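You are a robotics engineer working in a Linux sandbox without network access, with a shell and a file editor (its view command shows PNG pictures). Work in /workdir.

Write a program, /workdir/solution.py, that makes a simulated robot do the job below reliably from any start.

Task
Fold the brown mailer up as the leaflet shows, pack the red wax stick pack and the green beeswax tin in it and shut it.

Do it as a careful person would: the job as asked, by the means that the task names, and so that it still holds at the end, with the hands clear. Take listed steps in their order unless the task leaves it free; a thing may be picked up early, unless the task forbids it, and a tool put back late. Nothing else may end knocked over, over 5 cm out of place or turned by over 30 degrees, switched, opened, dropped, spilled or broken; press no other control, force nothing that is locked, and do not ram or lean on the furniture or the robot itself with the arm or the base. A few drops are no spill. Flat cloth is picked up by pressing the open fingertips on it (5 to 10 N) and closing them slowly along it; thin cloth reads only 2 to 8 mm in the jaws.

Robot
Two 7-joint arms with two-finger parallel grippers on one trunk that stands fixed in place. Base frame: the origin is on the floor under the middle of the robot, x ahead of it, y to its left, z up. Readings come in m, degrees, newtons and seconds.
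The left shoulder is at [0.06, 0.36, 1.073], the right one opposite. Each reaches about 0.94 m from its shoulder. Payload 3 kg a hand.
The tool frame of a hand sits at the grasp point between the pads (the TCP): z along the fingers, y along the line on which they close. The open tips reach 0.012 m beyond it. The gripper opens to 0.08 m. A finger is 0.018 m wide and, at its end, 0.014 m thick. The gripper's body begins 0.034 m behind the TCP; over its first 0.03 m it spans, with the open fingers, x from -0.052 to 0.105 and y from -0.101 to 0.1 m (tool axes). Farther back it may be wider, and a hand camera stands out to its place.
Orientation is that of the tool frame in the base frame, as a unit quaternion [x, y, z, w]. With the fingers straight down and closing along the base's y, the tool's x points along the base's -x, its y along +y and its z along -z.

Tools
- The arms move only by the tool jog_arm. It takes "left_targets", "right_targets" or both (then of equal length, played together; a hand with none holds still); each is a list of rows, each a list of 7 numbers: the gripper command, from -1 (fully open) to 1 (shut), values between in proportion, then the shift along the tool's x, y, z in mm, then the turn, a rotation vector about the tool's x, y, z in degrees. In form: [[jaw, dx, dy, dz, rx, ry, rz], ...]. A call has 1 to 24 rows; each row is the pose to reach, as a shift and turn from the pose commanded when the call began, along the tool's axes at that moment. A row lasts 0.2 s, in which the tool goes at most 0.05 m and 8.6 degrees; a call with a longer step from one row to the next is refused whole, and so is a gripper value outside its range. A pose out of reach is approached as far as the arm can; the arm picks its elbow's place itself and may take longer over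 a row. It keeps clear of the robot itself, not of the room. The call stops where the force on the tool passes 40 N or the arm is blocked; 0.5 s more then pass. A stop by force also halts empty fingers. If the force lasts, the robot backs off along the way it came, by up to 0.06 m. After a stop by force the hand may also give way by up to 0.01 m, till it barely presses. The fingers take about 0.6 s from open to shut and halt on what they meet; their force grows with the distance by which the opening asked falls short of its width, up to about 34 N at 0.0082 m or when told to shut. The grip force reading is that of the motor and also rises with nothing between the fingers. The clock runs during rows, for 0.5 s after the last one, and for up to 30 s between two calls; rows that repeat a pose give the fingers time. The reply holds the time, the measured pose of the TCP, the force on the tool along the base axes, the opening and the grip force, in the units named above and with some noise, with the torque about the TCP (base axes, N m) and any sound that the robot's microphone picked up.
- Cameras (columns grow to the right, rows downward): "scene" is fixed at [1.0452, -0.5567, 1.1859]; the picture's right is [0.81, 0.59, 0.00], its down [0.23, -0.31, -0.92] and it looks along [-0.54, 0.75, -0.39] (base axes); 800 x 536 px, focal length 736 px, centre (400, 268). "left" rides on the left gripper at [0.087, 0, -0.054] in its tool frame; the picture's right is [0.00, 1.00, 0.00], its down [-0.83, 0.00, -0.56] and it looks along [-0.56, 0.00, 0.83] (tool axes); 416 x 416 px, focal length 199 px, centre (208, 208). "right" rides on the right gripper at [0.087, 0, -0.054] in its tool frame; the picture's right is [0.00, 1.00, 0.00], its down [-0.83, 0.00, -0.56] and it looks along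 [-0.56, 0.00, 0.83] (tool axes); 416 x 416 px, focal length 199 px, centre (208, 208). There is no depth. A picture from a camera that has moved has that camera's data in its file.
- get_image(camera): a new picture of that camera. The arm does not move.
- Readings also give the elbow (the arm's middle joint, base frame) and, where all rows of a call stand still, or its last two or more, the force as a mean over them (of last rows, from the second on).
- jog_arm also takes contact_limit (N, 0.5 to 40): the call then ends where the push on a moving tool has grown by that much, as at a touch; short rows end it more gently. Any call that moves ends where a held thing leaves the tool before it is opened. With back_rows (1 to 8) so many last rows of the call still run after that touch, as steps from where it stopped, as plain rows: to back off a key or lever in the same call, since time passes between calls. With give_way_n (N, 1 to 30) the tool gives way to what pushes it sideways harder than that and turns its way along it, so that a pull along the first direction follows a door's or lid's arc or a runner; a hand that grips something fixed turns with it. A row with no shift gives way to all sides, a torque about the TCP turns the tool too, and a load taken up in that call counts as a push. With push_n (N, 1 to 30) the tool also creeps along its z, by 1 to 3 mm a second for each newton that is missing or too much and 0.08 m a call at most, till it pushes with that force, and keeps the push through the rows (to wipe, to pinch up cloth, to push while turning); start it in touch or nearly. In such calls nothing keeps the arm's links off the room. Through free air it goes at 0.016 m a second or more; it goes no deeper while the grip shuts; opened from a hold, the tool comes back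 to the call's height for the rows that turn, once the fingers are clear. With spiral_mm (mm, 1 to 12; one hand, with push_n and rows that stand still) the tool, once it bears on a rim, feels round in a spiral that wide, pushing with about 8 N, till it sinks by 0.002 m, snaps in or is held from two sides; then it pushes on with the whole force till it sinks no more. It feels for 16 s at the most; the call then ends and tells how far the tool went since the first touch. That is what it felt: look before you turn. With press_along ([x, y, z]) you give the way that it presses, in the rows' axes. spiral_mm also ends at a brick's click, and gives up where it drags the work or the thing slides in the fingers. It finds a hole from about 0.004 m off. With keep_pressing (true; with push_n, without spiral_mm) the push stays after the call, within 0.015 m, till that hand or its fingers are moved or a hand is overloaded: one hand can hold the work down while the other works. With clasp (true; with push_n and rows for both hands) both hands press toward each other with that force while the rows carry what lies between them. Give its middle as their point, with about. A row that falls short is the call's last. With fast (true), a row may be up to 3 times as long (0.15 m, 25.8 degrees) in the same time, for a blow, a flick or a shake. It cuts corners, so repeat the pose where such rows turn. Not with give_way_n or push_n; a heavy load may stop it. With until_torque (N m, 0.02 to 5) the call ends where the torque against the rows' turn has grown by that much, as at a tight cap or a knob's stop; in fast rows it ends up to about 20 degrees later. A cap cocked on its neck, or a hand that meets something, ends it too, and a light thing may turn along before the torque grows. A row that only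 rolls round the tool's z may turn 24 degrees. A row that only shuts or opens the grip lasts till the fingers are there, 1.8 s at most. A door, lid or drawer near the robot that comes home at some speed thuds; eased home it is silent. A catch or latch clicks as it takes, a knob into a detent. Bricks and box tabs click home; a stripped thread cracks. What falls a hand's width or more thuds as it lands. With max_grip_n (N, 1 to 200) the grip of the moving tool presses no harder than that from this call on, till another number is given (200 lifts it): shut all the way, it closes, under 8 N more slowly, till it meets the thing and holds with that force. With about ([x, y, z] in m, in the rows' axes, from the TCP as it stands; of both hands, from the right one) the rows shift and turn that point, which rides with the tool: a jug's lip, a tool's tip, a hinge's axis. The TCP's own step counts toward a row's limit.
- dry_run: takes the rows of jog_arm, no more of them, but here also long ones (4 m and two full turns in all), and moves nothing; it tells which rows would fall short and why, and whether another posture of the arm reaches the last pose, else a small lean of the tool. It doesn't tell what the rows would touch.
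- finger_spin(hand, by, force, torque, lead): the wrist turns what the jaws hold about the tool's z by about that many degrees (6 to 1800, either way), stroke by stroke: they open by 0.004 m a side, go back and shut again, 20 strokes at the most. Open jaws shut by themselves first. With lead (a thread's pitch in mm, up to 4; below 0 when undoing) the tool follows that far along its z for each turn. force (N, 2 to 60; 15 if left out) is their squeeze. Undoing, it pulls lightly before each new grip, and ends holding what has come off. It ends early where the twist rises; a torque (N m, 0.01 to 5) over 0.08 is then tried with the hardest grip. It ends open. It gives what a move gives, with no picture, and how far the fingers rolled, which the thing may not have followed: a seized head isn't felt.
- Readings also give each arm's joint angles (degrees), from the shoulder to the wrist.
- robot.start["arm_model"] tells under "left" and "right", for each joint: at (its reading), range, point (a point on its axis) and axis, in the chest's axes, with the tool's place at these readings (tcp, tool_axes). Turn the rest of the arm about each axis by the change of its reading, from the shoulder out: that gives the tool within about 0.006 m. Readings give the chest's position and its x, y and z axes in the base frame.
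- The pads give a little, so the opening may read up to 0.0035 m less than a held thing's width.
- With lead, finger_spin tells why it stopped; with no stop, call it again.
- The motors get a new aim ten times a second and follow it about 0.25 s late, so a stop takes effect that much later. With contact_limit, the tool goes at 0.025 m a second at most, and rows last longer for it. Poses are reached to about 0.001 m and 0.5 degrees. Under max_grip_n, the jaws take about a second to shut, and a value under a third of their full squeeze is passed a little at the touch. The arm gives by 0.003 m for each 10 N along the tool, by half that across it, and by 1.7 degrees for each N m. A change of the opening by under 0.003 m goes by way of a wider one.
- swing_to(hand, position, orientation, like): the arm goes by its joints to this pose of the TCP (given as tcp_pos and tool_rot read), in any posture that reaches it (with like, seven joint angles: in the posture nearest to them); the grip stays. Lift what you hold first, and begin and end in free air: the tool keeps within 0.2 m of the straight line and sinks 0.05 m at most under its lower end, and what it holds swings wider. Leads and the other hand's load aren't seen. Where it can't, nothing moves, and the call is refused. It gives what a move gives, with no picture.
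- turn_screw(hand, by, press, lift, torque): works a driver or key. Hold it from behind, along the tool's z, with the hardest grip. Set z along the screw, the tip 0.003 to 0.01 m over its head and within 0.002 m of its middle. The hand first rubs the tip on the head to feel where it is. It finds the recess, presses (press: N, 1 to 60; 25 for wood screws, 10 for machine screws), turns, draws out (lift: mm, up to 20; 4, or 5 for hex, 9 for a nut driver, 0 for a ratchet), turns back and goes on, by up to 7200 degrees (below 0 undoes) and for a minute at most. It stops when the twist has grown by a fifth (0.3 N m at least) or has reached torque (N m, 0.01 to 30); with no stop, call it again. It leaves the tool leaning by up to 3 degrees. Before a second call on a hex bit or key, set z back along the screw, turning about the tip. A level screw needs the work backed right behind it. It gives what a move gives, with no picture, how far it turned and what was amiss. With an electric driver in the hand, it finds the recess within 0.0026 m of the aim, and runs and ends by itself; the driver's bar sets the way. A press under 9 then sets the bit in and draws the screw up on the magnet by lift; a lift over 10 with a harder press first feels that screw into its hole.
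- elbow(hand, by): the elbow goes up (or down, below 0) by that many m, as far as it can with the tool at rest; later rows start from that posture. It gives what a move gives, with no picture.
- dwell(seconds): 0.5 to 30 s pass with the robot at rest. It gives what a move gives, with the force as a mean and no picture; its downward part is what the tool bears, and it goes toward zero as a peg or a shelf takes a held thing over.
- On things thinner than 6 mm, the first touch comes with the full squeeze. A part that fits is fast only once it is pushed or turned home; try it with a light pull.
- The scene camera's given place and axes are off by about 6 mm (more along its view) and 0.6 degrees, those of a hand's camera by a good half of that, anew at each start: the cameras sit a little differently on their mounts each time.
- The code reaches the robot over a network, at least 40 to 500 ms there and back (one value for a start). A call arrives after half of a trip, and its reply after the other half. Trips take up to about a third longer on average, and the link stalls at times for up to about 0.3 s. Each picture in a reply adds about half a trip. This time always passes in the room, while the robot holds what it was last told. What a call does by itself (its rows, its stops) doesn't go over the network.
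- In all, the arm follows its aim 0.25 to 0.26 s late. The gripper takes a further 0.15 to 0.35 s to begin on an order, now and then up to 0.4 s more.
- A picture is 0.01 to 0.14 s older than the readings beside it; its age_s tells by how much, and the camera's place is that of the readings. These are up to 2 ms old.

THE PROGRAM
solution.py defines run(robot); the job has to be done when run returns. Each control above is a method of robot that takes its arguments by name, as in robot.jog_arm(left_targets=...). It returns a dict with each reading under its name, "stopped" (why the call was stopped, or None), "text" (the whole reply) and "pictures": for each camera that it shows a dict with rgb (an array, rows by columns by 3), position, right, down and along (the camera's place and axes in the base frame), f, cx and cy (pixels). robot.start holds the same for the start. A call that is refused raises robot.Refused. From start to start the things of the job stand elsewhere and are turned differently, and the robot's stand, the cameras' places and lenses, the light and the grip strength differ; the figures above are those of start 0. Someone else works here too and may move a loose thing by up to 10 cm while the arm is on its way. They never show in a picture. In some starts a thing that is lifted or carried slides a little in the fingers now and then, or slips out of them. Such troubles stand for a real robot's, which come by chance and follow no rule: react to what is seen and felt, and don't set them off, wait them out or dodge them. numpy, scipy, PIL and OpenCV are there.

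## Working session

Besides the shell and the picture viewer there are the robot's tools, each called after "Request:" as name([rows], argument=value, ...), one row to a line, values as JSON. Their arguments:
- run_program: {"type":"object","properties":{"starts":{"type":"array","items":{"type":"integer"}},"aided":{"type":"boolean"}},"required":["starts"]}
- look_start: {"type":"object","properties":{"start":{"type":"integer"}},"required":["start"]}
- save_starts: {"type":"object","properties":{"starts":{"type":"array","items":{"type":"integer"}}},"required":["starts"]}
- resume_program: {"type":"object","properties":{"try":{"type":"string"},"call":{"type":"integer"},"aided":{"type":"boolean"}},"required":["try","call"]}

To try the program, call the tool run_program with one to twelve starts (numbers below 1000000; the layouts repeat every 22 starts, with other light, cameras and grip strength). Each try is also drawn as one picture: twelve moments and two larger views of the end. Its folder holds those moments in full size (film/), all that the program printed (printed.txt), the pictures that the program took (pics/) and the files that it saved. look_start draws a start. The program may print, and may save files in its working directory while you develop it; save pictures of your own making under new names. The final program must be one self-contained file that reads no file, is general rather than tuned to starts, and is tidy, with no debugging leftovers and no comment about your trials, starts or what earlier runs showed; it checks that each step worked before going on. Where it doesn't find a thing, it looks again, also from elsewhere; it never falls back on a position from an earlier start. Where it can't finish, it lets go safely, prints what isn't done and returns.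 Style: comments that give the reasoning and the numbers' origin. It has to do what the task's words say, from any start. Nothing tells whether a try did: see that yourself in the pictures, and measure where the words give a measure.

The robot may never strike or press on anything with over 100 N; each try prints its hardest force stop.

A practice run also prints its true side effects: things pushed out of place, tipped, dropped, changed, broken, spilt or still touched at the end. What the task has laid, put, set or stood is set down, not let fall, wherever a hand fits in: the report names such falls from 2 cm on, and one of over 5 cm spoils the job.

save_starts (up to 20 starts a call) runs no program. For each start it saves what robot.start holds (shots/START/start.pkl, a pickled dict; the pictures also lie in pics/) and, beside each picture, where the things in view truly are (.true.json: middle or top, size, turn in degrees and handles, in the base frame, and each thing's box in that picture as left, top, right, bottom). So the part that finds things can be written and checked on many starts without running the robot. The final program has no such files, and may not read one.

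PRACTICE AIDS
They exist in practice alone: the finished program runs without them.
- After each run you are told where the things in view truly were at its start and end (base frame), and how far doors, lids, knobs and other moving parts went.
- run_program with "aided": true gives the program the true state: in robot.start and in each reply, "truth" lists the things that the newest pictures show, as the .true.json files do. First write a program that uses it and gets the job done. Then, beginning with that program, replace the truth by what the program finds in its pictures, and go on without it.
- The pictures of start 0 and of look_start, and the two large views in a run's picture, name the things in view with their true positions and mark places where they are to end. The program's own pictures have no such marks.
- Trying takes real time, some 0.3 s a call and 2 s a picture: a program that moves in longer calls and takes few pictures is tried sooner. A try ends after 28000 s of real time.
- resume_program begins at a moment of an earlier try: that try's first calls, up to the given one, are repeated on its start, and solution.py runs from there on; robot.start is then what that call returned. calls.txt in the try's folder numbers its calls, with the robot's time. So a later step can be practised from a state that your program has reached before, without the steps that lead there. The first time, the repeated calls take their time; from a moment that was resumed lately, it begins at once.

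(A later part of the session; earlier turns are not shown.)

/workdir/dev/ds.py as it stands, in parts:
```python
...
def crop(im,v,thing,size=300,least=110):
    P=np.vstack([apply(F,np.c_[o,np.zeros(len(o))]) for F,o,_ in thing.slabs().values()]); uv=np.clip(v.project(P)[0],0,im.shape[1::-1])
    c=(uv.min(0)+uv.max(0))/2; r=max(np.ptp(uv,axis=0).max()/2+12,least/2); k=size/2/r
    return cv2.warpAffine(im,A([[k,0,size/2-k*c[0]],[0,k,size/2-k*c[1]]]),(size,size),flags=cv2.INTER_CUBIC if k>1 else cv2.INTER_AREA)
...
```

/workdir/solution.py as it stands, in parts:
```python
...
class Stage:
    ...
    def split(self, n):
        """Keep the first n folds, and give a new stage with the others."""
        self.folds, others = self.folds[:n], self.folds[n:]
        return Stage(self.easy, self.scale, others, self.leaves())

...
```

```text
start 4013: the program ran to its end; ended at 872 s after 584 calls; force stops 0; side effects: none; picture: runs/107_start4013/film.png
truly, at the start (base frame, m): brown mailer middle [0.627, -0.113, 0.741], turned -40.0 degrees; red wax stick pack middle [0.672, 0.199, 0.748], turned -142.0 degrees; brown mailer inside top [0.629, -0.11, 0.743], turned -40.0 degrees; green beeswax tin middle [0.492, 0.111, 0.749], turned 91.0 degrees; brown mailer front wall middle [0.574, -0.176, 0.741], turned to -0.0 degrees (shut 90.0, open 0.0); brown mailer right front ear middle [0.657, -0.244, 0.741], turned to -0.0 degrees (shut 90.0, open 0.0); brown mailer left front ear middle [0.492, -0.106, 0.741], turned to -0.0 degrees (shut 90.0, open 0.0); brown mailer left lid wing middle [0.655, 0.075, 0.741], turned to 0.0 degrees (shut 90.0, open 0.0); brown mailer right outer wall middle [0.718, -0.19, 0.741], turned to -0.0 degrees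 (shut 90.0, open 0.0); brown mailer left back ear middle [0.596, 0.017, 0.741], turned to 0.0 degrees (shut 90.0, open 0.0); brown mailer left outer wall middle [0.535, -0.037, 0.741], turned to -0.0 degrees (shut 90.0, open 0.0); brown mailer right wall top middle [0.744, -0.212, 0.741], turned to -0.0 degrees (shut 90.0, open 0.0); brown mailer left inner wall middle [0.484, 0.006, 0.741], turned to -0.0 degrees (shut 90.0, open 0.0); mailer leaflet middle [0.87, 0.22, 0.887], turned -47.0 degrees; brown mailer left wall top middle [0.509, -0.015, 0.741], turned to -0.0 degrees (shut 90.0, open 0.0); brown mailer right inner wall middle [0.769, -0.233, 0.741], turned to -0.0 degrees (shut 90.0, open 0.0)
truly, at the end (base frame, m): brown mailer middle [0.6, -0.013, 0.741], turned -71.0 degrees; brown mailer left wall top middle [0.573, 0.068, 0.802], turned to 90.8 degrees (shut 90.0, open 0.0); brown mailer right wall top middle [0.627, -0.093, 0.803], turned to 85.1 degrees (shut 90.0, open 0.0); brown mailer left front ear middle [0.545, 0.058, 0.771], turned to 89.4 degrees (shut 90.0, open 0.0); brown mailer left outer wall middle [0.571, 0.071, 0.772], turned to 89.5 degrees (shut 90.0, open 0.0); brown mailer left inner wall middle [0.574, 0.064, 0.773], turned to 88.6 degrees (shut 90.0, open 0.0); brown mailer left lid wing middle [0.578, 0.057, 0.778], turned to 99.2 degrees (shut 90.0, open 0.0); brown mailer right outer wall middle [0.629, -0.096, 0.772], turned to 89.6 degrees (shut 90.0, open 0.0); brown mailer right inner wall middle [0.626, -0.09, 0.773], turned to 94.2 degrees (shut 90.0, open 0.0); brown mailer front wall middle [0.551, -0.029, 0.772], turned to 89.3 degrees (shut 90.0, open 0.0); brown mailer tuck flap middle [0.554, -0.028,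 0.771], turned to 88.0 degrees (shut 90.0, open 0.0); brown mailer lid middle [0.6, -0.013, 0.8], turned to 91.5 degrees (shut 90.0, open 0.0)
truly, parts that move: brown mailer front wall turns from 90 (shut) to 0 (open) degrees: -0 at the start, -0 to 148.1 on the way, 89.3 at the end; brown mailer right front ear turns from 90 (shut) to 0 (open) degrees: -0 at the start, -27.8 to 159.7 on the way, 89.4 at the end; brown mailer left front ear turns from 90 (shut) to 0 (open) degrees: -0 at the start, -27.8 to 162.4 on the way, 89.4 at the end; brown mailer left lid wing turns from 90 (shut) to 0 (open) degrees: 0 at the start, 0 to 172 on the way, 99.2 at the end; brown mailer right outer wall turns from 90 (shut) to 0 (open) degrees: -0 at the start, -0.3 to 90.5 on the way, 89.6 at the end; brown mailer left back ear turns from 90 (shut) to 0 (open) degrees: 0 at the start, -29.7 to 156.2 on the way, 89.4 at the end; brown mailer left outer wall turns from 90 (shut) to 0 (open) degrees: -0 at the start, -0.1 to 90.5 on the way, 89.5 at the end; brown mailer right wall top turns from 90 (shut) to 0 (open) degrees: -0 at the start, -1 to 86.4 on the way, 85.1 at the end
Trouble: the wax stick pack is not where it was

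start 4014: the program ran to its end; ended at 966 s after 595 calls; force stops 2, the hardest at 40 N; side effects: none; picture: runs/107_start4014/film.png
truly, at the start (base frame, m): brown mailer middle [0.552, -0.051, 0.741], turned -50.0 degrees; red wax stick pack middle [0.432, 0.236, 0.748], turned -28.0 degrees; brown mailer inside top [0.555, -0.048, 0.743], turned -50.0 degrees; green beeswax tin middle [0.568, 0.232, 0.749], turned 56.0 degrees; brown mailer front wall middle [0.489, -0.103, 0.741], turned to -0.0 degrees (shut 90.0, open 0.0); brown mailer right front ear middle [0.559, -0.185, 0.741], turned to -0.0 degrees (shut 90.0, open 0.0); brown mailer right outer wall middle [0.628, -0.143, 0.741], turned to -0.0 degrees (shut 90.0, open 0.0); brown mailer left front ear middle [0.421, -0.02, 0.741], turned to -0.0 degrees (shut 90.0, open 0.0); brown mailer right wall top middle [0.65, -0.169, 0.741], turned to -0.0 degrees (shut 90.0, open 0.0); brown mailer back wall middle [0.615, 0.001, 0.741], turned to -0.0 degrees (shut 90.0, open 0.0); brown mailer left outer wall middle [0.476, 0.041, 0.741], turned to -0.0 degrees (shut 90.0, open 0.0); brown mailer right back ear middle [0.683, -0.082, 0.741], turned to 0.0 degrees (shut 90.0, open 0.0); brown mailer right inner wall middle [0.671, -0.194, 0.741], turned to -0.0 degrees (shut 90.0, open 0.0); brown mailer left wall top middle [0.454, 0.067, 0.741], turned to -0.0 degrees (shut 90.0, open 0.0); brown mailer left back ear middle [0.545, 0.083, 0.741], turned to 0.0 degrees (shut 90.0, open 0.0); brown mailer left inner wall middle [0.433, 0.092, 0.741], turned to -0.0 degrees (shut 90.0, open 0.0)
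truly, at the end (base frame, m): brown mailer middle [0.559, -0.014, 0.741], turned -85.0 degrees; brown mailer right wall top middle [0.566, -0.099, 0.802], turned to 91.3 degrees (shut 90.0, open 0.0); brown mailer left wall top middle [0.552, 0.071, 0.802], turned to 93.4 degrees (shut 90.0, open 0.0); brown mailer right outer wall middle [0.566, -0.103, 0.772], turned to 89.5 degrees (shut 90.0, open 0.0); brown mailer right inner wall middle [0.566, -0.095, 0.773], turned to 88.1 degrees (shut 90.0, open 0.0); brown mailer left front ear middle [0.523, 0.068, 0.771], turned to 89.4 degrees (shut 90.0, open 0.0); brown mailer left outer wall middle [0.552, 0.074, 0.772], turned to 89.6 degrees (shut 90.0, open 0.0); brown mailer left lid wing middle [0.555, 0.059, 0.778], turned to 99.0 degrees (shut 90.0, open 0.0); brown mailer front wall middle [0.508, -0.018, 0.772], turned to 89.8 degrees (shut 90.0, open 0.0); brown mailer tuck flap middle [0.511, -0.018, 0.771], turned to 87.6 degrees (shut 90.0, open 0.0); brown mailer lid middle [0.56, -0.014, 0.8], turned to 91.9 degrees (shut 90.0, open 0.0)
truly, parts that move: brown mailer front wall turns from 90 (shut) to 0 (open) degrees: -0 at the start, -0.1 to 149.6 on the way, 89.8 at the end; brown mailer right front ear turns from 90 (shut) to 0 (open) degrees: -0 at the start, -31.7 to 161.4 on the way, 89.4 at the end; brown mailer right outer wall turns from 90 (shut) to 0 (open) degrees: -0 at the start, -0.4 to 90.5 on the way, 89.5 at the end; brown mailer left front ear turns from 90 (shut) to 0 (open) degrees: -0 at the start, -31.7 to 161.3 on the way, 89.4 at the end; brown mailer right wall top turns from 90 (shut) to 0 (open) degrees: -0 at the start, -0.9 to 94.1 on the way, 91.3 at the end; brown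 mailer back wall turns from 90 (shut) to 0 (open) degrees: -0 at the start, -0.1 to 149.1 on the way, 90.7 at the end; brown mailer left outer wall turns from 90 (shut) to 0 (open) degrees: -0 at the start, -0.1 to 90.5 on the way, 89.6 at the end; brown mailer right back ear turns from 90 (shut) to 0 (open) degrees: 0 at the start, -30.6 to 158.4 on the way, 89.4 at the end

start 4015: the program ran to its end; ended at 904 s after 560 calls; force stops 0; side effects: none; picture: runs/107_start4015/film.png
truly, at the start (base frame, m): brown mailer middle [0.447, -0.115, 0.741], turned -70.0 degrees; red wax stick pack middle [0.667, 0.137, 0.748], turned -8.0 degrees; brown mailer inside top [0.451, -0.114, 0.743], turned -70.0 degrees; green beeswax tin middle [0.547, 0.131, 0.749], turned 98.0 degrees; brown mailer right inner wall middle [0.51, -0.29, 0.741], turned to -0.0 degrees (shut 90.0, open 0.0); brown mailer right wall top middle [0.499, -0.259, 0.741], turned to -0.0 degrees (shut 90.0, open 0.0); brown mailer right back ear middle [0.56, -0.189, 0.741], turned to 0.0 degrees (shut 90.0, open 0.0); brown mailer right outer wall middle [0.488, -0.227, 0.741], turned to -0.0 degrees (shut 90.0, open 0.0); thin shelf board middle [0.645, -0.451, 0.789], turned 0.0 degrees; brown mailer right lid wing middle [0.634, -0.154, 0.741], turned to 0.0 degrees (shut 90.0, open 0.0); brown mailer right front ear middle [0.408, -0.243, 0.741], turned to -0.0 degrees (shut 90.0, open 0.0); thin shelf board middle [0.645, -0.493, 0.789], turned 0.0 degrees; mailer leaflet middle [0.816, -0.099, 0.887], turned -93.0 degrees; brown mailer back wall middle [0.525, -0.087, 0.741], turned to -0.0 degrees (shut 90.0, open 0.0); brown mailer lid middle [0.6, -0.06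, 0.741], turned to -0.0 degrees (shut 90.0, open 0.0); thin shelf board middle [0.645, -0.535, 0.789], turned 0.0 degrees
truly, at the end (base frame, m): brown mailer left wall top middle [0.54, 0.116, 0.802], turned to 92.0 degrees (shut 90.0, open 0.0); thin shelf board middle [0.645, -0.451, 0.789], turned 0.0 degrees; brown mailer left outer wall middle [0.54, 0.12, 0.772], turned to 89.5 degrees (shut 90.0, open 0.0); thin shelf board middle [0.645, -0.493, 0.789], turned 0.0 degrees; brown mailer left lid wing middle [0.54, 0.104, 0.778], turned to 100.5 degrees (shut 90.0, open 0.0); thin shelf board middle [0.645, -0.535, 0.789], turned 0.0 degrees; brown mailer right wall top middle [0.525, -0.054, 0.802], turned to 91.0 degrees (shut 90.0, open 0.0); brown mailer right outer wall middle [0.525, -0.057, 0.772], turned to 89.5 degrees (shut 90.0, open 0.0); brown mailer front wall middle [0.481, 0.036, 0.772], turned to 89.2 degrees (shut 90.0, open 0.0); brown mailer lid middle [0.533, 0.031, 0.8], turned to 91.4 degrees (shut 90.0, open 0.0); brown mailer right inner wall middle [0.525, -0.05, 0.773], turned to 88.4 degrees (shut 90.0, open 0.0); scalloped partition middle [0.645, -0.577, 0.789], turned 90.0 degrees; scalloped partition middle [0.645, -0.619, 0.789], turned -90.0 degrees; brown mailer back wall middle [0.583, 0.027, 0.772], turned to 91.2 degrees (shut 90.0, open 0.0)
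truly, parts that move: brown mailer right inner wall turns from 90 (shut) to 0 (open) degrees: -0 at the start, -0 to 137.2 on the way, 88.4 at the end; brown mailer right wall top turns from 90 (shut) to 0 (open) degrees: -0 at the start, -0.9 to 94.1 on the way, 91 at the end; brown mailer right back ear turns from 90 (shut) to 0 (open) degrees: 0 at the start, -28 to 158.2 on the way, 89.4 at the end; brown mailer right outer wall turns from 90 (shut) to 0 (open) degrees: -0 at the start, -0.1 to 90.5 on the way, 89.5 at the end; brown mailer right lid wing turns from 90 (shut) to 0 (open) degrees: 0 at the start, 0 to 172 on the way, 100.9 at the end; brown mailer right front ear turns from 90 (shut) to 0 (open) degrees: -0 at the start, -27.5 to 162.4 on the way, 89.4 at the end; brown mailer back wall turns from 90 (shut) to 0 (open) degrees: -0 at the start, -0.1 to 148.4 on the way, 91.2 at the end; brown mailer lid turns from 90 (shut) to 0 (open) degrees: -0 at the start, -2.4 to 91.4 on the way, 91.4 at the end
Trouble: the wax stick pack is not where it was

start 4017: the program ran to its end; ended at 1098 s after 702 calls; force stops 2, the hardest at 44 N; side effects: none; picture: runs/107_start4017/film.png
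truly, at the start (base frame, m): brown mailer middle [0.432, -0.143, 0.741], turned -73.0 degrees; red wax stick pack middle [0.65, 0.161, 0.748], turned 15.0 degrees; brown mailer inside top [0.436, -0.142, 0.743], turned -73.0 degrees; green beeswax tin middle [0.516, 0.137, 0.749], turned -3.0 degrees; brown mailer right back ear middle [0.54, -0.222, 0.741], turned to 0.0 degrees (shut 90.0, open 0.0); brown mailer right wall top middle [0.477, -0.289, 0.741], turned to -0.0 degrees (shut 90.0, open 0.0); brown mailer right outer wall middle [0.467, -0.257, 0.741], turned to -0.0 degrees (shut 90.0, open 0.0); brown mailer right inner wall middle [0.486, -0.321, 0.741], turned to -0.0 degrees (shut 90.0, open 0.0); brown mailer right lid wing middle [0.616, -0.191, 0.741], turned to 0.0 degrees (shut 90.0, open 0.0); thin shelf board middle [0.645, -0.451, 0.789], turned 0.0 degrees; brown mailer back wall middle [0.511, -0.119, 0.741], turned to -0.0 degrees (shut 90.0, open 0.0); brown mailer right front ear middle [0.386, -0.27, 0.741], turned to -0.0 degrees (shut 90.0, open 0.0); brown mailer lid middle [0.587, -0.096, 0.741], turned to -0.0 degrees (shut 90.0, open 0.0); mailer leaflet middle [0.815, -0.136, 0.887], turned -88.0 degrees; thin shelf board middle [0.645, -0.493, 0.789], turned 0.0 degrees; brown mailer tuck flap middle [0.661, -0.073, 0.741], turned to -0.0 degrees (shut 90.0, open 0.0)
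truly, at the end (base frame, m): brown mailer middle [0.572, 0.045, 0.741], turned -110.0 degrees; thin shelf board middle [0.645, -0.451, 0.789], turned 0.0 degrees; thin shelf board middle [0.645, -0.493, 0.789], turned 0.0 degrees; brown mailer left wall top middle [0.6, 0.125, 0.802], turned to 91.5 degrees (shut 90.0, open 0.0); thin shelf board middle [0.645, -0.535, 0.789], turned 0.0 degrees; brown mailer left outer wall middle [0.602, 0.128, 0.772], turned to 89.5 degrees (shut 90.0, open 0.0); brown mailer left inner wall middle [0.599, 0.121, 0.773], turned to 87.8 degrees (shut 90.0, open 0.0); brown mailer left lid wing middle [0.598, 0.113, 0.778], turned to 99.4 degrees (shut 90.0, open 0.0); brown mailer front wall middle [0.523, 0.062, 0.772], turned to 89.2 degrees (shut 90.0, open 0.0); brown mailer right wall top middle [0.543, -0.036, 0.802], turned to 91.6 degrees (shut 90.0, open 0.0); scalloped partition middle [0.645, -0.577, 0.789], turned 90.0 degrees; brown mailer lid middle [0.572, 0.045, 0.8], turned to 91.4 degrees (shut 90.0, open 0.0); brown mailer right outer wall middle [0.542, -0.039, 0.772], turned to 89.6 degrees (shut 90.0, open 0.0); brown mailer right inner wall middle [0.544, -0.032, 0.773], turned to 87.8 degrees (shut 90.0, open 0.0); scalloped partition middle [0.645, -0.619, 0.789], turned -90.0 degrees
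truly, parts that move: brown mailer right back ear turns from 90 (shut) to 0 (open) degrees: 0 at the start, -29.9 to 161.3 on the way, 89.4 at the end; brown mailer right wall top turns from 90 (shut) to 0 (open) degrees: -0 at the start, -1 to 94.1 on the way, 91.6 at the end; brown mailer right outer wall turns from 90 (shut) to 0 (open) degrees: -0 at the start, -0.1 to 90.5 on the way, 89.6 at the end; brown mailer right inner wall turns from 90 (shut) to 0 (open) degrees: -0 at the start, -0 to 136.1 on the way, 87.8 at the end; brown mailer right lid wing turns from 90 (shut) to 0 (open) degrees: 0 at the start, 0 to 172 on the way, 100.9 at the end; brown mailer back wall turns from 90 (shut) to 0 (open) degrees: -0 at the start, -0.1 to 148.9 on the way, 91.2 at the end; brown mailer right front ear turns from 90 (shut) to 0 (open) degrees: -0 at the start, -28.7 to 163.9 on the way, 89.4 at the end; brown mailer lid turns from 90 (shut) to 0 (open) degrees: -0 at the start, -4.7 to 91.4 on the way, 91.4 at the end
Trouble: the beeswax tin is not where it was
Trouble: a hand met something

start 4019: the program ran to its end; ended at 1013 s after 604 calls; force stops 0; side effects: none; picture: runs/107_start4019/film.png
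truly, at the start (base frame, m): brown mailer middle [0.466, -0.142, 0.741], turned -126.0 degrees; red wax stick pack middle [0.536, 0.146, 0.748], turned -35.0 degrees; brown mailer inside top [0.469, -0.145, 0.743], turned -126.0 degrees; green beeswax tin middle [0.384, 0.114, 0.749], turned -52.0 degrees; brown mailer right back ear middle [0.468, -0.276, 0.741], turned to 0.0 degrees (shut 90.0, open 0.0); brown mailer back wall middle [0.532, -0.191, 0.741], turned to -0.0 degrees (shut 90.0, open 0.0); brown mailer right lid wing middle [0.539, -0.318, 0.741], turned to 0.0 degrees (shut 90.0, open 0.0); brown mailer lid middle [0.597, -0.238, 0.741], turned to -0.0 degrees (shut 90.0, open 0.0); brown mailer right outer wall middle [0.396, -0.238, 0.741], turned to -0.0 degrees (shut 90.0, open 0.0); brown mailer right wall top middle [0.376, -0.266, 0.741], turned to -0.0 degrees (shut 90.0, open 0.0); brown mailer tuck flap middle [0.659, -0.283, 0.741], turned to -0.0 degrees (shut 90.0, open 0.0); brown mailer right inner wall middle [0.356, -0.292, 0.741], turned to -0.0 degrees (shut 90.0, open 0.0); brown mailer left back ear middle [0.594, -0.103, 0.741], turned to 0.0 degrees (shut 90.0, open 0.0); brown mailer left lid wing middle [0.656, -0.158, 0.741], turned to 0.0 degrees (shut 90.0, open 0.0); brown mailer right front ear middle [0.337, -0.182, 0.741], turned to -0.0 degrees (shut 90.0, open 0.0); brown mailer front wall middle [0.4, -0.094, 0.741], turned to 0.0 degrees (shut 90.0, open 0.0)
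truly, at the end (base frame, m): thin shelf board middle [0.645, -0.451, 0.789], turned 0.0 degrees; brown mailer left wall top middle [0.572, 0.115, 0.802], turned to 93.6 degrees (shut 90.0, open 0.0); thin shelf board middle [0.645, -0.493, 0.789], turned 0.0 degrees; brown mailer left outer wall middle [0.572, 0.119, 0.772], turned to 89.6 degrees (shut 90.0, open 0.0); brown mailer left inner wall middle [0.572, 0.112, 0.772], turned to 85.7 degrees (shut 90.0, open 0.0); brown mailer left lid wing middle [0.572, 0.103, 0.778], turned to 100.6 degrees (shut 90.0, open 0.0); thin shelf board middle [0.645, -0.535, 0.789], turned 0.0 degrees; brown mailer right wall top middle [0.555, -0.054, 0.803], turned to 85.1 degrees (shut 90.0, open 0.0); scalloped partition middle [0.645, -0.577, 0.789], turned 90.0 degrees; brown mailer right outer wall middle [0.554, -0.057, 0.772], turned to 89.6 degrees (shut 90.0, open 0.0); brown mailer front wall middle [0.512, 0.036, 0.772], turned to 89.2 degrees (shut 90.0, open 0.0); brown mailer right inner wall middle [0.555, -0.05, 0.773], turned to 94.2 degrees (shut 90.0, open 0.0); brown mailer lid middle [0.564, 0.031, 0.8], turned to 91.4 degrees (shut 90.0, open 0.0); scalloped partition middle [0.645, -0.619, 0.789], turned -90.0 degrees
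truly, parts that move: brown mailer right back ear turns from 90 (shut) to 0 (open) degrees: 0 at the start, -48.8 to 157.3 on the way, 89.4 at the end; brown mailer back wall turns from 90 (shut) to 0 (open) degrees: -0 at the start, -0 to 153.6 on the way, 91.2 at the end; brown mailer right lid wing turns from 90 (shut) to 0 (open) degrees: 0 at the start, 0 to 171.3 on the way, 100.2 at the end; brown mailer lid turns from 90 (shut) to 0 (open) degrees: -0 at the start, -2.7 to 91.5 on the way, 91.4 at the end; brown mailer right outer wall turns from 90 (shut) to 0 (open) degrees: -0 at the start, -0.2 to 90.5 on the way, 89.6 at the end; brown mailer right wall top turns from 90 (shut) to 0 (open) degrees: -0 at the start, -0.9 to 88.5 on the way, 85.1 at the end; brown mailer tuck flap turns from 90 (shut) to 0 (open) degrees: -0 at the start, -0 to 114.8 on the way, 88.1 at the end; brown mailer right inner wall turns from 90 (shut) to 0 (open) degrees: -0 at the start, -0 to 137.7 on the way, 94.2 at the end

start 4021: the program ran to its end; ended at 1011 s after 619 calls; force stops 0; side effects: none; picture: runs/107_start4021/film.png
truly, at the start (base frame, m): brown mailer middle [0.672, -0.209, 0.741], turned -32.0 degrees; red wax stick pack middle [0.632, 0.177, 0.748], turned -138.0 degrees; brown mailer inside top [0.675, -0.206, 0.743], turned -32.0 degrees; green beeswax tin middle [0.497, 0.034, 0.749], turned -9.0 degrees; brown mailer left front ear middle [0.539, -0.22, 0.741], turned to -0.0 degrees (shut 90.0, open 0.0); mailer leaflet middle [0.88, 0.133, 0.887], turned -47.0 degrees; brown mailer left wall top middle [0.543, -0.128, 0.741], turned to -0.0 degrees (shut 90.0, open 0.0); brown mailer left inner wall middle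 [0.515, -0.11, 0.741], turned to -0.0 degrees (shut 90.0, open 0.0); brown mailer left outer wall middle [0.572, -0.146, 0.741], turned to -0.0 degrees (shut 90.0, open 0.0); brown mailer left lid wing middle [0.674, -0.019, 0.741], turned to 0.0 degrees (shut 90.0, open 0.0); brown mailer front wall middle [0.629, -0.278, 0.741], turned to 0.0 degrees (shut 90.0, open 0.0); brown mailer tuck flap middle [0.799, -0.006, 0.741], turned to -0.0 degrees (shut 90.0, open 0.0); brown mailer left back ear middle [0.624, -0.084, 0.741], turned to 0.0 degrees (shut 90.0, open 0.0); brown mailer lid middle [0.759, -0.071, 0.741], turned to -0.0 degrees (shut 90.0, open 0.0); brown mailer back wall middle [0.716, -0.139, 0.741], turned to -0.0 degrees (shut 90.0, open 0.0); brown mailer right front ear middle [0.721, -0.334, 0.741], turned to -0.0 degrees (shut 90.0, open 0.0)
truly, at the end (base frame, m): brown mailer middle [0.584, -0.072, 0.741], turned -70.0 degrees; brown mailer right wall top middle [0.613, -0.152, 0.803], turned to 87.8 degrees (shut 90.0, open 0.0); brown mailer right outer wall middle [0.614, -0.155, 0.772], turned to 89.5 degrees (shut 90.0, open 0.0); brown mailer right inner wall middle [0.612, -0.149, 0.773], turned to 91.5 degrees (shut 90.0, open 0.0); brown mailer front wall middle [0.535, -0.09, 0.772], turned to 90.0 degrees (shut 90.0, open 0.0); brown mailer tuck flap middle [0.538, -0.089, 0.771], turned to 87.3 degrees (shut 90.0, open 0.0); brown mailer lid middle [0.585, -0.072, 0.8], turned to 92.2 degrees (shut 90.0, open 0.0); brown mailer left wall top middle [0.555, 0.008, 0.803], turned to 89.9 degrees (shut 90.0, open 0.0); brown mailer left outer wall middle [0.553, 0.011, 0.772], turned to 89.5 degrees (shut 90.0, open 0.0);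 brown mailer left front ear middle [0.527, -0.002, 0.771], turned to 89.4 degrees (shut 90.0, open 0.0); brown mailer back wall middle [0.632, -0.055, 0.772], turned to 90.5 degrees (shut 90.0, open 0.0); brown mailer left inner wall middle [0.556, 0.004, 0.773], turned to 89.4 degrees (shut 90.0, open 0.0); brown mailer left lid wing middle [0.561, -0.002, 0.778], turned to 99.3 degrees (shut 90.0, open 0.0)
truly, parts that move: brown mailer left front ear turns from 90 (shut) to 0 (open) degrees: -0 at the start, -35.9 to 165.1 on the way, 89.4 at the end; brown mailer left wall top turns from 90 (shut) to 0 (open) degrees: -0 at the start, -0.9 to 94.1 on the way, 89.9 at the end; brown mailer left inner wall turns from 90 (shut) to 0 (open) degrees: -0 at the start, -0 to 134.7 on the way, 89.4 at the end; brown mailer left outer wall turns from 90 (shut) to 0 (open) degrees: -0 at the start, -0.1 to 90.5 on the way, 89.5 at the end; brown mailer left lid wing turns from 90 (shut) to 0 (open) degrees: 0 at the start, 0 to 172 on the way, 99.3 at the end; brown mailer front wall turns from 90 (shut) to 0 (open) degrees: 0 at the start, 0 to 150.6 on the way, 90 at the end; brown mailer tuck flap turns from 90 (shut) to 0 (open) degrees: -0 at the start, -0 to 115.7 on the way, 87.3 at the end; brown mailer left back ear turns from 90 (shut) to 0 (open) degrees: 0 at the start, -30.2 to 158.1 on the way, 89.4 at the end
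Trouble: the mailer is out of reach

start 4022: the program ran to its end; ended at 883 s after 538 calls; force stops 0; side effects: none; picture: runs/107_start4022/film.png
truly, at the start (base frame, m): brown mailer middle [0.667, -0.106, 0.741], turned -8.0 degrees; red wax stick pack middle [0.629, 0.25, 0.748], turned 172.0 degrees; brown mailer inside top [0.667, -0.102, 0.743], turned -8.0 degrees; green beeswax tin middle [0.475, 0.108, 0.749], turned -131.0 degrees; brown mailer left front ear middle [0.549, -0.171, 0.741], turned to -0.0 degrees (shut 90.0, open 0.0); brown mailer left outer wall middle [0.549, -0.09, 0.741], turned to -0.0 degrees (shut 90.0, open 0.0); brown mailer left wall top middle [0.515, -0.085, 0.741], turned to -0.0 degrees (shut 90.0, open 0.0); brown mailer left inner wall middle [0.483, -0.081, 0.741], turned to -0.0 degrees (shut 90.0, open 0.0); brown mailer front wall middle [0.656, -0.187, 0.741], turned to 0.0 degrees (shut 90.0, open 0.0); brown mailer left back ear middle [0.571, -0.011, 0.741], turned to 0.0 degrees (shut 90.0, open 0.0); brown mailer left lid wing middle [0.59, 0.069, 0.741], turned to 0.0 degrees (shut 90.0, open 0.0); brown mailer back wall middle [0.678, -0.024, 0.741], turned to -0.0 degrees (shut 90.0, open 0.0); brown mailer tuck flap middle [0.699, 0.131, 0.741], turned to -0.0 degrees (shut 90.0, open 0.0); brown mailer right front ear middle [0.762, -0.2, 0.741], turned to -0.0 degrees (shut 90.0, open 0.0); brown mailer lid middle [0.689, 0.055, 0.741], turned to -0.0 degrees (shut 90.0, open 0.0); brown mailer right outer wall middle [0.785, -0.122, 0.741], turned to -0.0 degrees (shut 90.0, open 0.0)
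truly, at the end (base frame, m): brown mailer middle [0.6, -0.013, 0.741], turned -75.0 degrees; brown mailer left wall top middle [0.578, 0.069, 0.803], turned to 89.9 degrees (shut 90.0, open 0.0); brown mailer right wall top middle [0.622, -0.095, 0.803], turned to 87.4 degrees (shut 90.0, open 0.0); brown mailer left front ear middle [0.55, 0.062, 0.771], turned to 89.4 degrees (shut 90.0, open 0.0); brown mailer left outer wall middle [0.577, 0.073, 0.772], turned to 89.5 degrees (shut 90.0, open 0.0); brown mailer left inner wall middle [0.579, 0.066, 0.773], turned to 89.4 degrees (shut 90.0, open 0.0); brown mailer right outer wall middle [0.623, -0.099, 0.772], turned to 89.5 degrees (shut 90.0, open 0.0); brown mailer right inner wall middle [0.621, -0.092, 0.773], turned to 91.9 degrees (shut 90.0, open 0.0); brown mailer left lid wing middle [0.583, 0.058, 0.778], turned to 100.4 degrees (shut 90.0, open 0.0); brown mailer front wall middle [0.55, -0.026, 0.772], turned to 89.4 degrees (shut 90.0, open 0.0); brown mailer tuck flap middle [0.553, -0.026, 0.771], turned to 88.0 degrees (shut 90.0, open 0.0); brown mailer lid middle [0.601, -0.013, 0.8], turned to 91.6 degrees (shut 90.0, open 0.0)
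truly, parts that move: brown mailer left front ear turns from 90 (shut) to 0 (open) degrees: -0 at the start, -27.5 to 162.2 on the way, 89.4 at the end; brown mailer left outer wall turns from 90 (shut) to 0 (open) degrees: -0 at the start, -0.1 to 90.5 on the way, 89.5 at the end; brown mailer left wall top turns from 90 (shut) to 0 (open) degrees: -0 at the start, -1 to 94.1 on the way, 89.9 at the end; brown mailer left inner wall turns from 90 (shut) to 0 (open) degrees: -0 at the start, -0 to 136.4 on the way, 89.4 at the end; brown mailer front wall turns from 90 (shut) to 0 (open) degrees: 0 at the start, 0 to 148.1 on the way, 89.4 at the end; brown mailer left back ear turns from 90 (shut) to 0 (open) degrees: 0 at the start, -36.9 to 156.1 on the way, 89.4 at the end; brown mailer left lid wing turns from 90 (shut) to 0 (open) degrees: 0 at the start, 0 to 172 on the way, 100.4 at the end; brown mailer back wall turns from 90 (shut) to 0 (open) degrees: -0 at the start, -0.1 to 150.5 on the way, 91 at the end

start 4023: the program ran to its end; ended at 924 s after 561 calls; force stops 0; side effects: none; picture: runs/107_start4023/film.png
truly, at the start (base frame, m): brown mailer middle [0.543, -0.065, 0.741], turned -58.0 degrees; red wax stick pack middle [0.535, 0.209, 0.748], turned -169.0 degrees; brown mailer inside top [0.547, -0.063, 0.743], turned -58.0 degrees; green beeswax tin middle [0.387, 0.039, 0.749], turned 51.0 degrees; mailer leaflet middle [0.863, 0.161, 0.887], turned -45.0 degrees; brown mailer left lid wing middle [0.63, 0.105, 0.741], turned to 0.0 degrees (shut 90.0, open 0.0); brown mailer right inner wall middle [0.64, -0.223, 0.741], turned to -0.0 degrees (shut 90.0, open 0.0); brown mailer right wall top middle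 [0.623, -0.195, 0.741], turned to -0.0 degrees (shut 90.0, open 0.0); brown mailer right outer wall middle [0.605, -0.166, 0.741], turned to -0.0 degrees (shut 90.0, open 0.0); brown mailer right back ear middle [0.668, -0.114, 0.741], turned to 0.0 degrees (shut 90.0, open 0.0); brown mailer left back ear middle [0.556, 0.069, 0.741], turned to 0.0 degrees (shut 90.0, open 0.0); brown mailer tuck flap middle [0.747, 0.06, 0.741], turned to -0.0 degrees (shut 90.0, open 0.0); brown mailer right front ear middle [0.531, -0.198, 0.741], turned to -0.0 degrees (shut 90.0, open 0.0); brown mailer lid middle [0.682, 0.02, 0.741], turned to -0.0 degrees (shut 90.0, open 0.0); brown mailer right lid wing middle [0.734, -0.064, 0.741], turned to 0.0 degrees (shut 90.0, open 0.0); brown mailer back wall middle [0.613, -0.022, 0.741], turned to -0.0 degrees (shut 90.0, open 0.0)
truly, at the end (base frame, m): brown mailer middle [0.586, -0.058, 0.741], turned -75.0 degrees; brown mailer right wall top middle [0.609, -0.14, 0.803], turned to 89.6 degrees (shut 90.0, open 0.0); brown mailer right outer wall middle [0.61, -0.143, 0.772], turned to 89.5 degrees (shut 90.0, open 0.0); brown mailer right inner wall middle [0.608, -0.136, 0.773], turned to 89.7 degrees (shut 90.0, open 0.0); brown mailer front wall middle [0.536, -0.072, 0.772], turned to 89.5 degrees (shut 90.0, open 0.0); brown mailer tuck flap middle [0.539, -0.071, 0.771], turned to 87.9 degrees (shut 90.0, open 0.0); brown mailer lid middle [0.586, -0.058, 0.8], turned to 91.7 degrees (shut 90.0, open 0.0); brown mailer left wall top middle [0.563, 0.024, 0.802], turned to 91.4 degrees (shut 90.0, open 0.0); brown mailer left outer wall middle [0.562, 0.027, 0.772], turned to 89.5 degrees (shut 90.0, open 0.0);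 brown mailer left front ear middle [0.535, 0.016, 0.771], turned to 89.4 degrees (shut 90.0, open 0.0); brown mailer left inner wall middle [0.564, 0.021, 0.773], turned to 87.9 degrees (shut 90.0, open 0.0); brown mailer left lid wing middle [0.568, 0.013, 0.778], turned to 100.1 degrees (shut 90.0, open 0.0)
truly, parts that move: brown mailer left lid wing turns from 90 (shut) to 0 (open) degrees: 0 at the start, 0 to 171.5 on the way, 100.1 at the end; brown mailer right inner wall turns from 90 (shut) to 0 (open) degrees: -0 at the start, -0 to 137.9 on the way, 89.7 at the end; brown mailer right wall top turns from 90 (shut) to 0 (open) degrees: -0 at the start, -1.1 to 90.7 on the way, 89.6 at the end; brown mailer right outer wall turns from 90 (shut) to 0 (open) degrees: -0 at the start, -0.1 to 90.5 on the way, 89.5 at the end; brown mailer right back ear turns from 90 (shut) to 0 (open) degrees: 0 at the start, -38.2 to 158.6 on the way, 89.4 at the end; brown mailer left back ear turns from 90 (shut) to 0 (open) degrees: 0 at the start, -38.2 to 157.5 on the way, 89.4 at the end; brown mailer tuck flap turns from 90 (shut) to 0 (open) degrees: -0 at the start, -0 to 115.6 on the way, 87.9 at the end; brown mailer right front ear turns from 90 (shut) to 0 (open) degrees: -0 at the start, -27.8 to 160.2 on the way, 89.4 at the end

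start 4024: the program ran to its end; ended at 1138 s after 600 calls; force stops 0; side effects: none; picture: runs/107_start4024/film.png
truly, at the start (base frame, m): brown mailer middle [0.598, -0.069, 0.741], turned -128.0 degrees; red wax stick pack middle [0.85, -0.018, 0.748], turned -42.0 degrees; brown mailer inside top [0.601, -0.071, 0.743], turned -128.0 degrees; green beeswax tin middle [0.64, 0.174, 0.749], turned 89.0 degrees; brown mailer right wall top middle [0.504, -0.189, 0.741], turned to -0.0 degrees (shut 90.0, open 0.0); brown mailer right outer wall middle [0.525, -0.163, 0.741], turned to -0.0 degrees (shut 90.0, open 0.0); brown mailer right inner wall middle [0.484, -0.215, 0.741], turned to -0.0 degrees (shut 90.0, open 0.0); brown mailer right back ear middle [0.596, -0.203, 0.741], turned to 0.0 degrees (shut 90.0, open 0.0); brown mailer right front ear middle [0.468, -0.104, 0.741], turned to -0.0 degrees (shut 90.0, open 0.0); brown mailer back wall middle [0.663, -0.119, 0.741], turned to -0.0 degrees (shut 90.0, open 0.0); brown mailer right lid wing middle [0.666, -0.247, 0.741], turned to 0.0 degrees (shut 90.0, open 0.0); brown mailer front wall middle [0.533, -0.019, 0.741], turned to 0.0 degrees (shut 90.0, open 0.0); brown mailer lid middle [0.726, -0.168, 0.741], turned to -0.0 degrees (shut 90.0, open 0.0); mailer leaflet middle [0.765, -0.382, 0.887], turned -134.0 degrees; brown mailer left back ear middle [0.728, -0.033, 0.741], turned to 0.0 degrees (shut 90.0, open 0.0); brown mailer left outer wall middle [0.671, 0.025, 0.741], turned to -0.0 degrees (shut 90.0, open 0.0)
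truly, at the end (base frame, m): thin shelf board middle [0.42, -0.492, 0.789], turned -45.0 degrees; thin shelf board middle [0.39, -0.522, 0.789], turned -45.0 degrees; thin shelf board middle [0.361, -0.552, 0.789], turned -45.0 degrees; scalloped partition middle [0.331, -0.581, 0.789], turned 45.0 degrees; brown mailer right wall top middle [0.576, -0.109, 0.803], turned to 87.7 degrees (shut 90.0, open 0.0); scalloped partition middle [0.301, -0.611, 0.789], turned -135.0 degrees; brown mailer right outer wall middle [0.575, -0.112, 0.772], turned to 89.5 degrees (shut 90.0, open 0.0); brown mailer right inner wall middle [0.577, -0.105, 0.773], turned to 91.7 degrees (shut 90.0, open 0.0); mailer leaflet middle [0.765, -0.382, 0.887], turned -134.0 degrees; brown mailer left wall top middle [0.637, 0.05, 0.802], turned to 91.8 degrees (shut 90.0, open 0.0); brown mailer lid middle [0.607, -0.029, 0.8], turned to 91.4 degrees (shut 90.0, open 0.0); brown mailer front wall middle [0.558, -0.011, 0.772], turned to 89.2 degrees (shut 90.0, open 0.0); brown mailer left outer wall middle [0.638, 0.054, 0.772], turned to 89.6 degrees (shut 90.0, open 0.0)
truly, parts that move: brown mailer right wall top turns from 90 (shut) to 0 (open) degrees: -0 at the start, -0.9 to 91.5 on the way, 87.7 at the end; brown mailer right outer wall turns from 90 (shut) to 0 (open) degrees: -0 at the start, -0.2 to 90.5 on the way, 89.5 at the end; brown mailer right inner wall turns from 90 (shut) to 0 (open) degrees: -0 at the start, -0 to 137.5 on the way, 91.7 at the end; brown mailer right back ear turns from 90 (shut) to 0 (open) degrees: 0 at the start, -35.7 to 161.7 on the way, 89.4 at the end; brown mailer right front ear turns from 90 (shut) to 0 (open) degrees: -0 at the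 start, -27.7 to 165.1 on the way, 89.4 at the end; brown mailer back wall turns from 90 (shut) to 0 (open) degrees: -0 at the start, -0.1 to 150.2 on the way, 91.2 at the end; brown mailer right lid wing turns from 90 (shut) to 0 (open) degrees: 0 at the start, 0 to 172 on the way, 100.1 at the end; brown mailer front wall turns from 90 (shut) to 0 (open) degrees: 0 at the start, 0 to 148.1 on the way, 89.2 at the end
Trouble: the mailer is out of reach
```

```bash
cd /workdir; ls runs/107_start4011/film; ls runs/107_start4011/pics/*.png | tail -24; for s in 4011 4014 4017; do echo $s; cat runs/107_start$s/printed.txt; done
```

```text
00_0s.png
01_103s.png
02_243s.png
03_421s.png
04_526s.png
05_681s.png
06_800s.png
07_831s.png
08_865s.png
09_887s.png
10_985s.png
11_1067s.png
runs/107_start4011/pics/543_scene.png
runs/107_start4011/pics/544_left.png
runs/107_start4011/pics/545_right.png
runs/107_start4011/pics/550_scene.png
runs/107_start4011/pics/551_left.png
runs/107_start4011/pics/552_right.png
runs/107_start4011/pics/557_scene.png
runs/107_start4011/pics/558_left.png
runs/107_start4011/pics/559_right.png
runs/107_start4011/pics/573_scene.png
runs/107_start4011/pics/574_left.png
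runs/107_start4011/pics/575_right.png
runs/107_start4011/pics/582_scene.png
runs/107_start4011/pics/583_left.png
runs/107_start4011/pics/584_right.png
runs/107_start4011/pics/597_scene.png
runs/107_start4011/pics/598_left.png
runs/107_start4011/pics/599_right.png
runs/107_start4011/pics/605_scene.png
runs/107_start4011/pics/606_left.png
runs/107_start4011/pics/607_right.png
runs/107_start4011/pics/638_scene.png
runs/107_start4011/pics/639_left.png
runs/107_start4011/pics/640_right.png
4011
Trouble: stopped in row 7 (right hand): the held thing left the tool; the commanded pose is now the measured one
4014
4017
Trouble: the beeswax tin is not where it was
Trouble: a hand met something
```

View /workdir/runs/107_start4011/film.png

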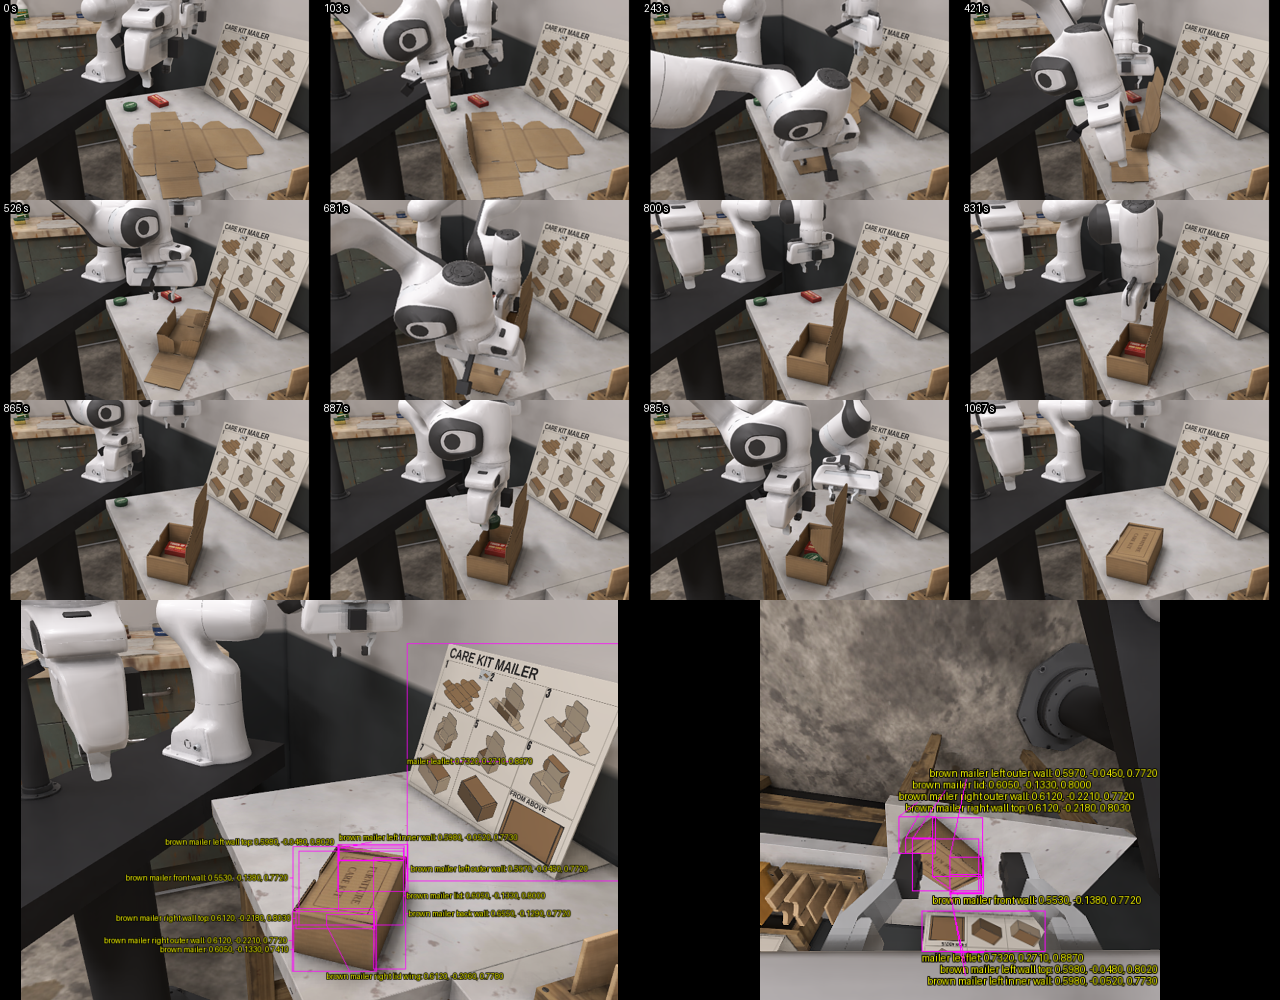

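```bash
cd /workdir; python3 - <<'E'
import glob, numpy as np
from PIL import Image, ImageDraw
tiles=[]
for d in sorted(glob.glob('runs/107_start*')):
    ps=sorted(glob.glob(d+'/pics/*.png'), key=lambda p:int(p.split('/')[-1].split('_')[0]))[-21:-3]
    def score(p):
        a=np.asarray(Image.open(p).convert('RGB')).astype(float)+8
        r=((a[...,0]>2.2*a[...,1])&(a[...,0]>70)).sum(); g=((a[...,1]>1.35*a[...,0])&(a[...,1]>1.15*a[...,2])).sum()
        return min(r,g)
    p=max([p for p in ps if 'scene' not in p],key=score)
    a=Image.open(p).convert('RGB').resize((270,270))
    b=Image.open(sorted(glob.glob(d+'/film/*.png'))[-1]).convert('RGB').resize((400,270))
    t=Image.new('RGB',(670,270)); t.paste(a,(0,0)); t.paste(b,(270,0)); ImageDraw.Draw(t).text((4,4),d[-4:],fill='yellow')
    tiles.append(np.asarray(t))
Image.fromarray(np.vstack([np.hstack(tiles[i:i+3]) for i in range(0,12,3)])).save('/tmp/m107.png')
E
cmp solution.py /tmp/solution_107.py && echo same; grep -n "^import\|^from\|open(\|start [0-9]" solution.py
```

```text
same
10:import contextlib
11:import copy
12:import functools
13:import itertools
14:import re
16:import cv2
17:import numpy as np
18:from scipy.linalg import block_diag
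19:from scipy.ndimage import map_coordinates
20:from scipy.spatial.transform import Rotation
```

View /tmp/m107.png

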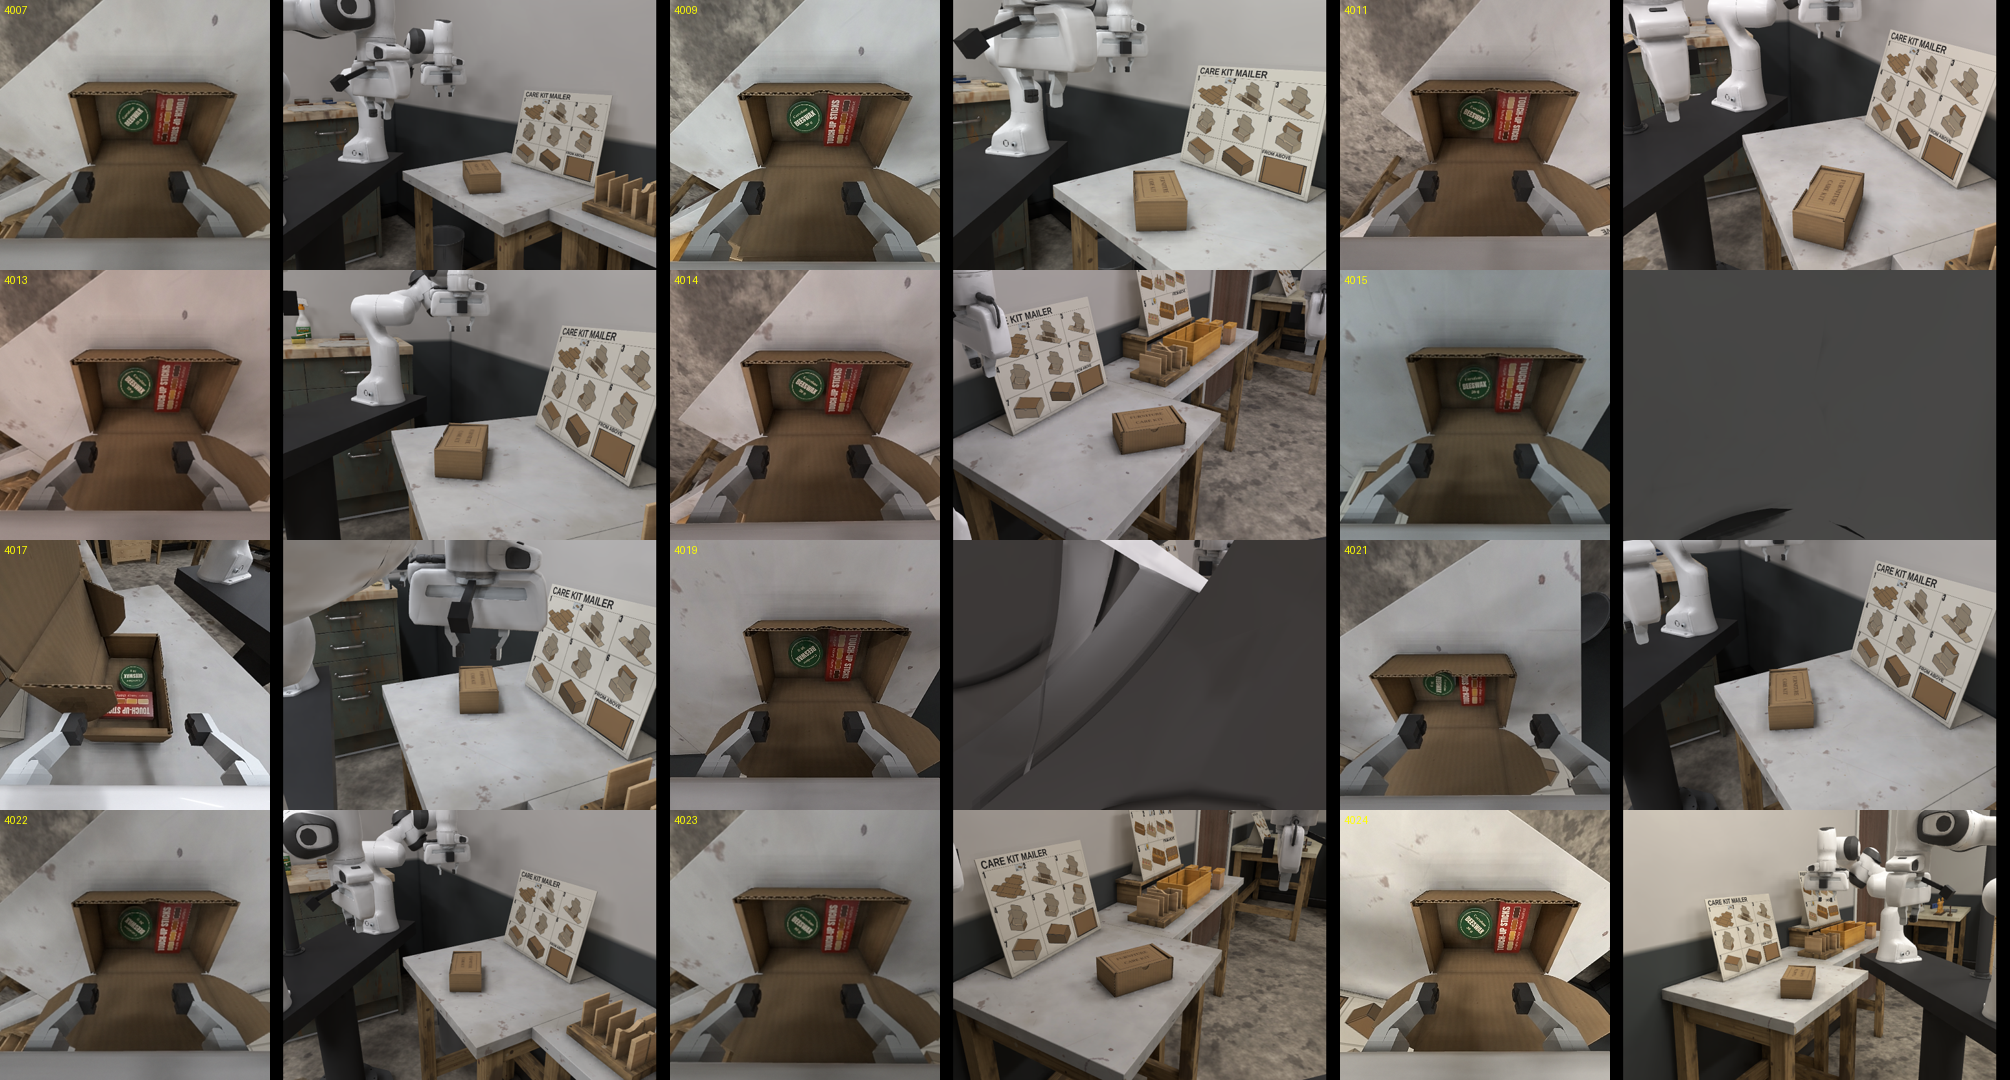

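```bash
cd /workdir; python3 - <<'E'
import glob, numpy as np
from PIL import Image
rows=[]
for s in (4015,4019):
    d=f'runs/107_start{s}'
    ps=sorted(glob.glob(d+'/pics/*.png'), key=lambda p:int(p.split('/')[-1].split('_')[0]))[-2:]
    f=Image.open(d+'/film.png').convert('RGB').crop((640,600,1280,1000)).resize((666,416))
    rows.append(np.hstack([np.asarray(Image.open(p).convert('RGB').resize((416,416))) for p in ps]+[np.asarray(f)]))
Image.fromarray(np.vstack(rows)).save('/tmp/m107b.png')
E
```

```text
(no output)
```

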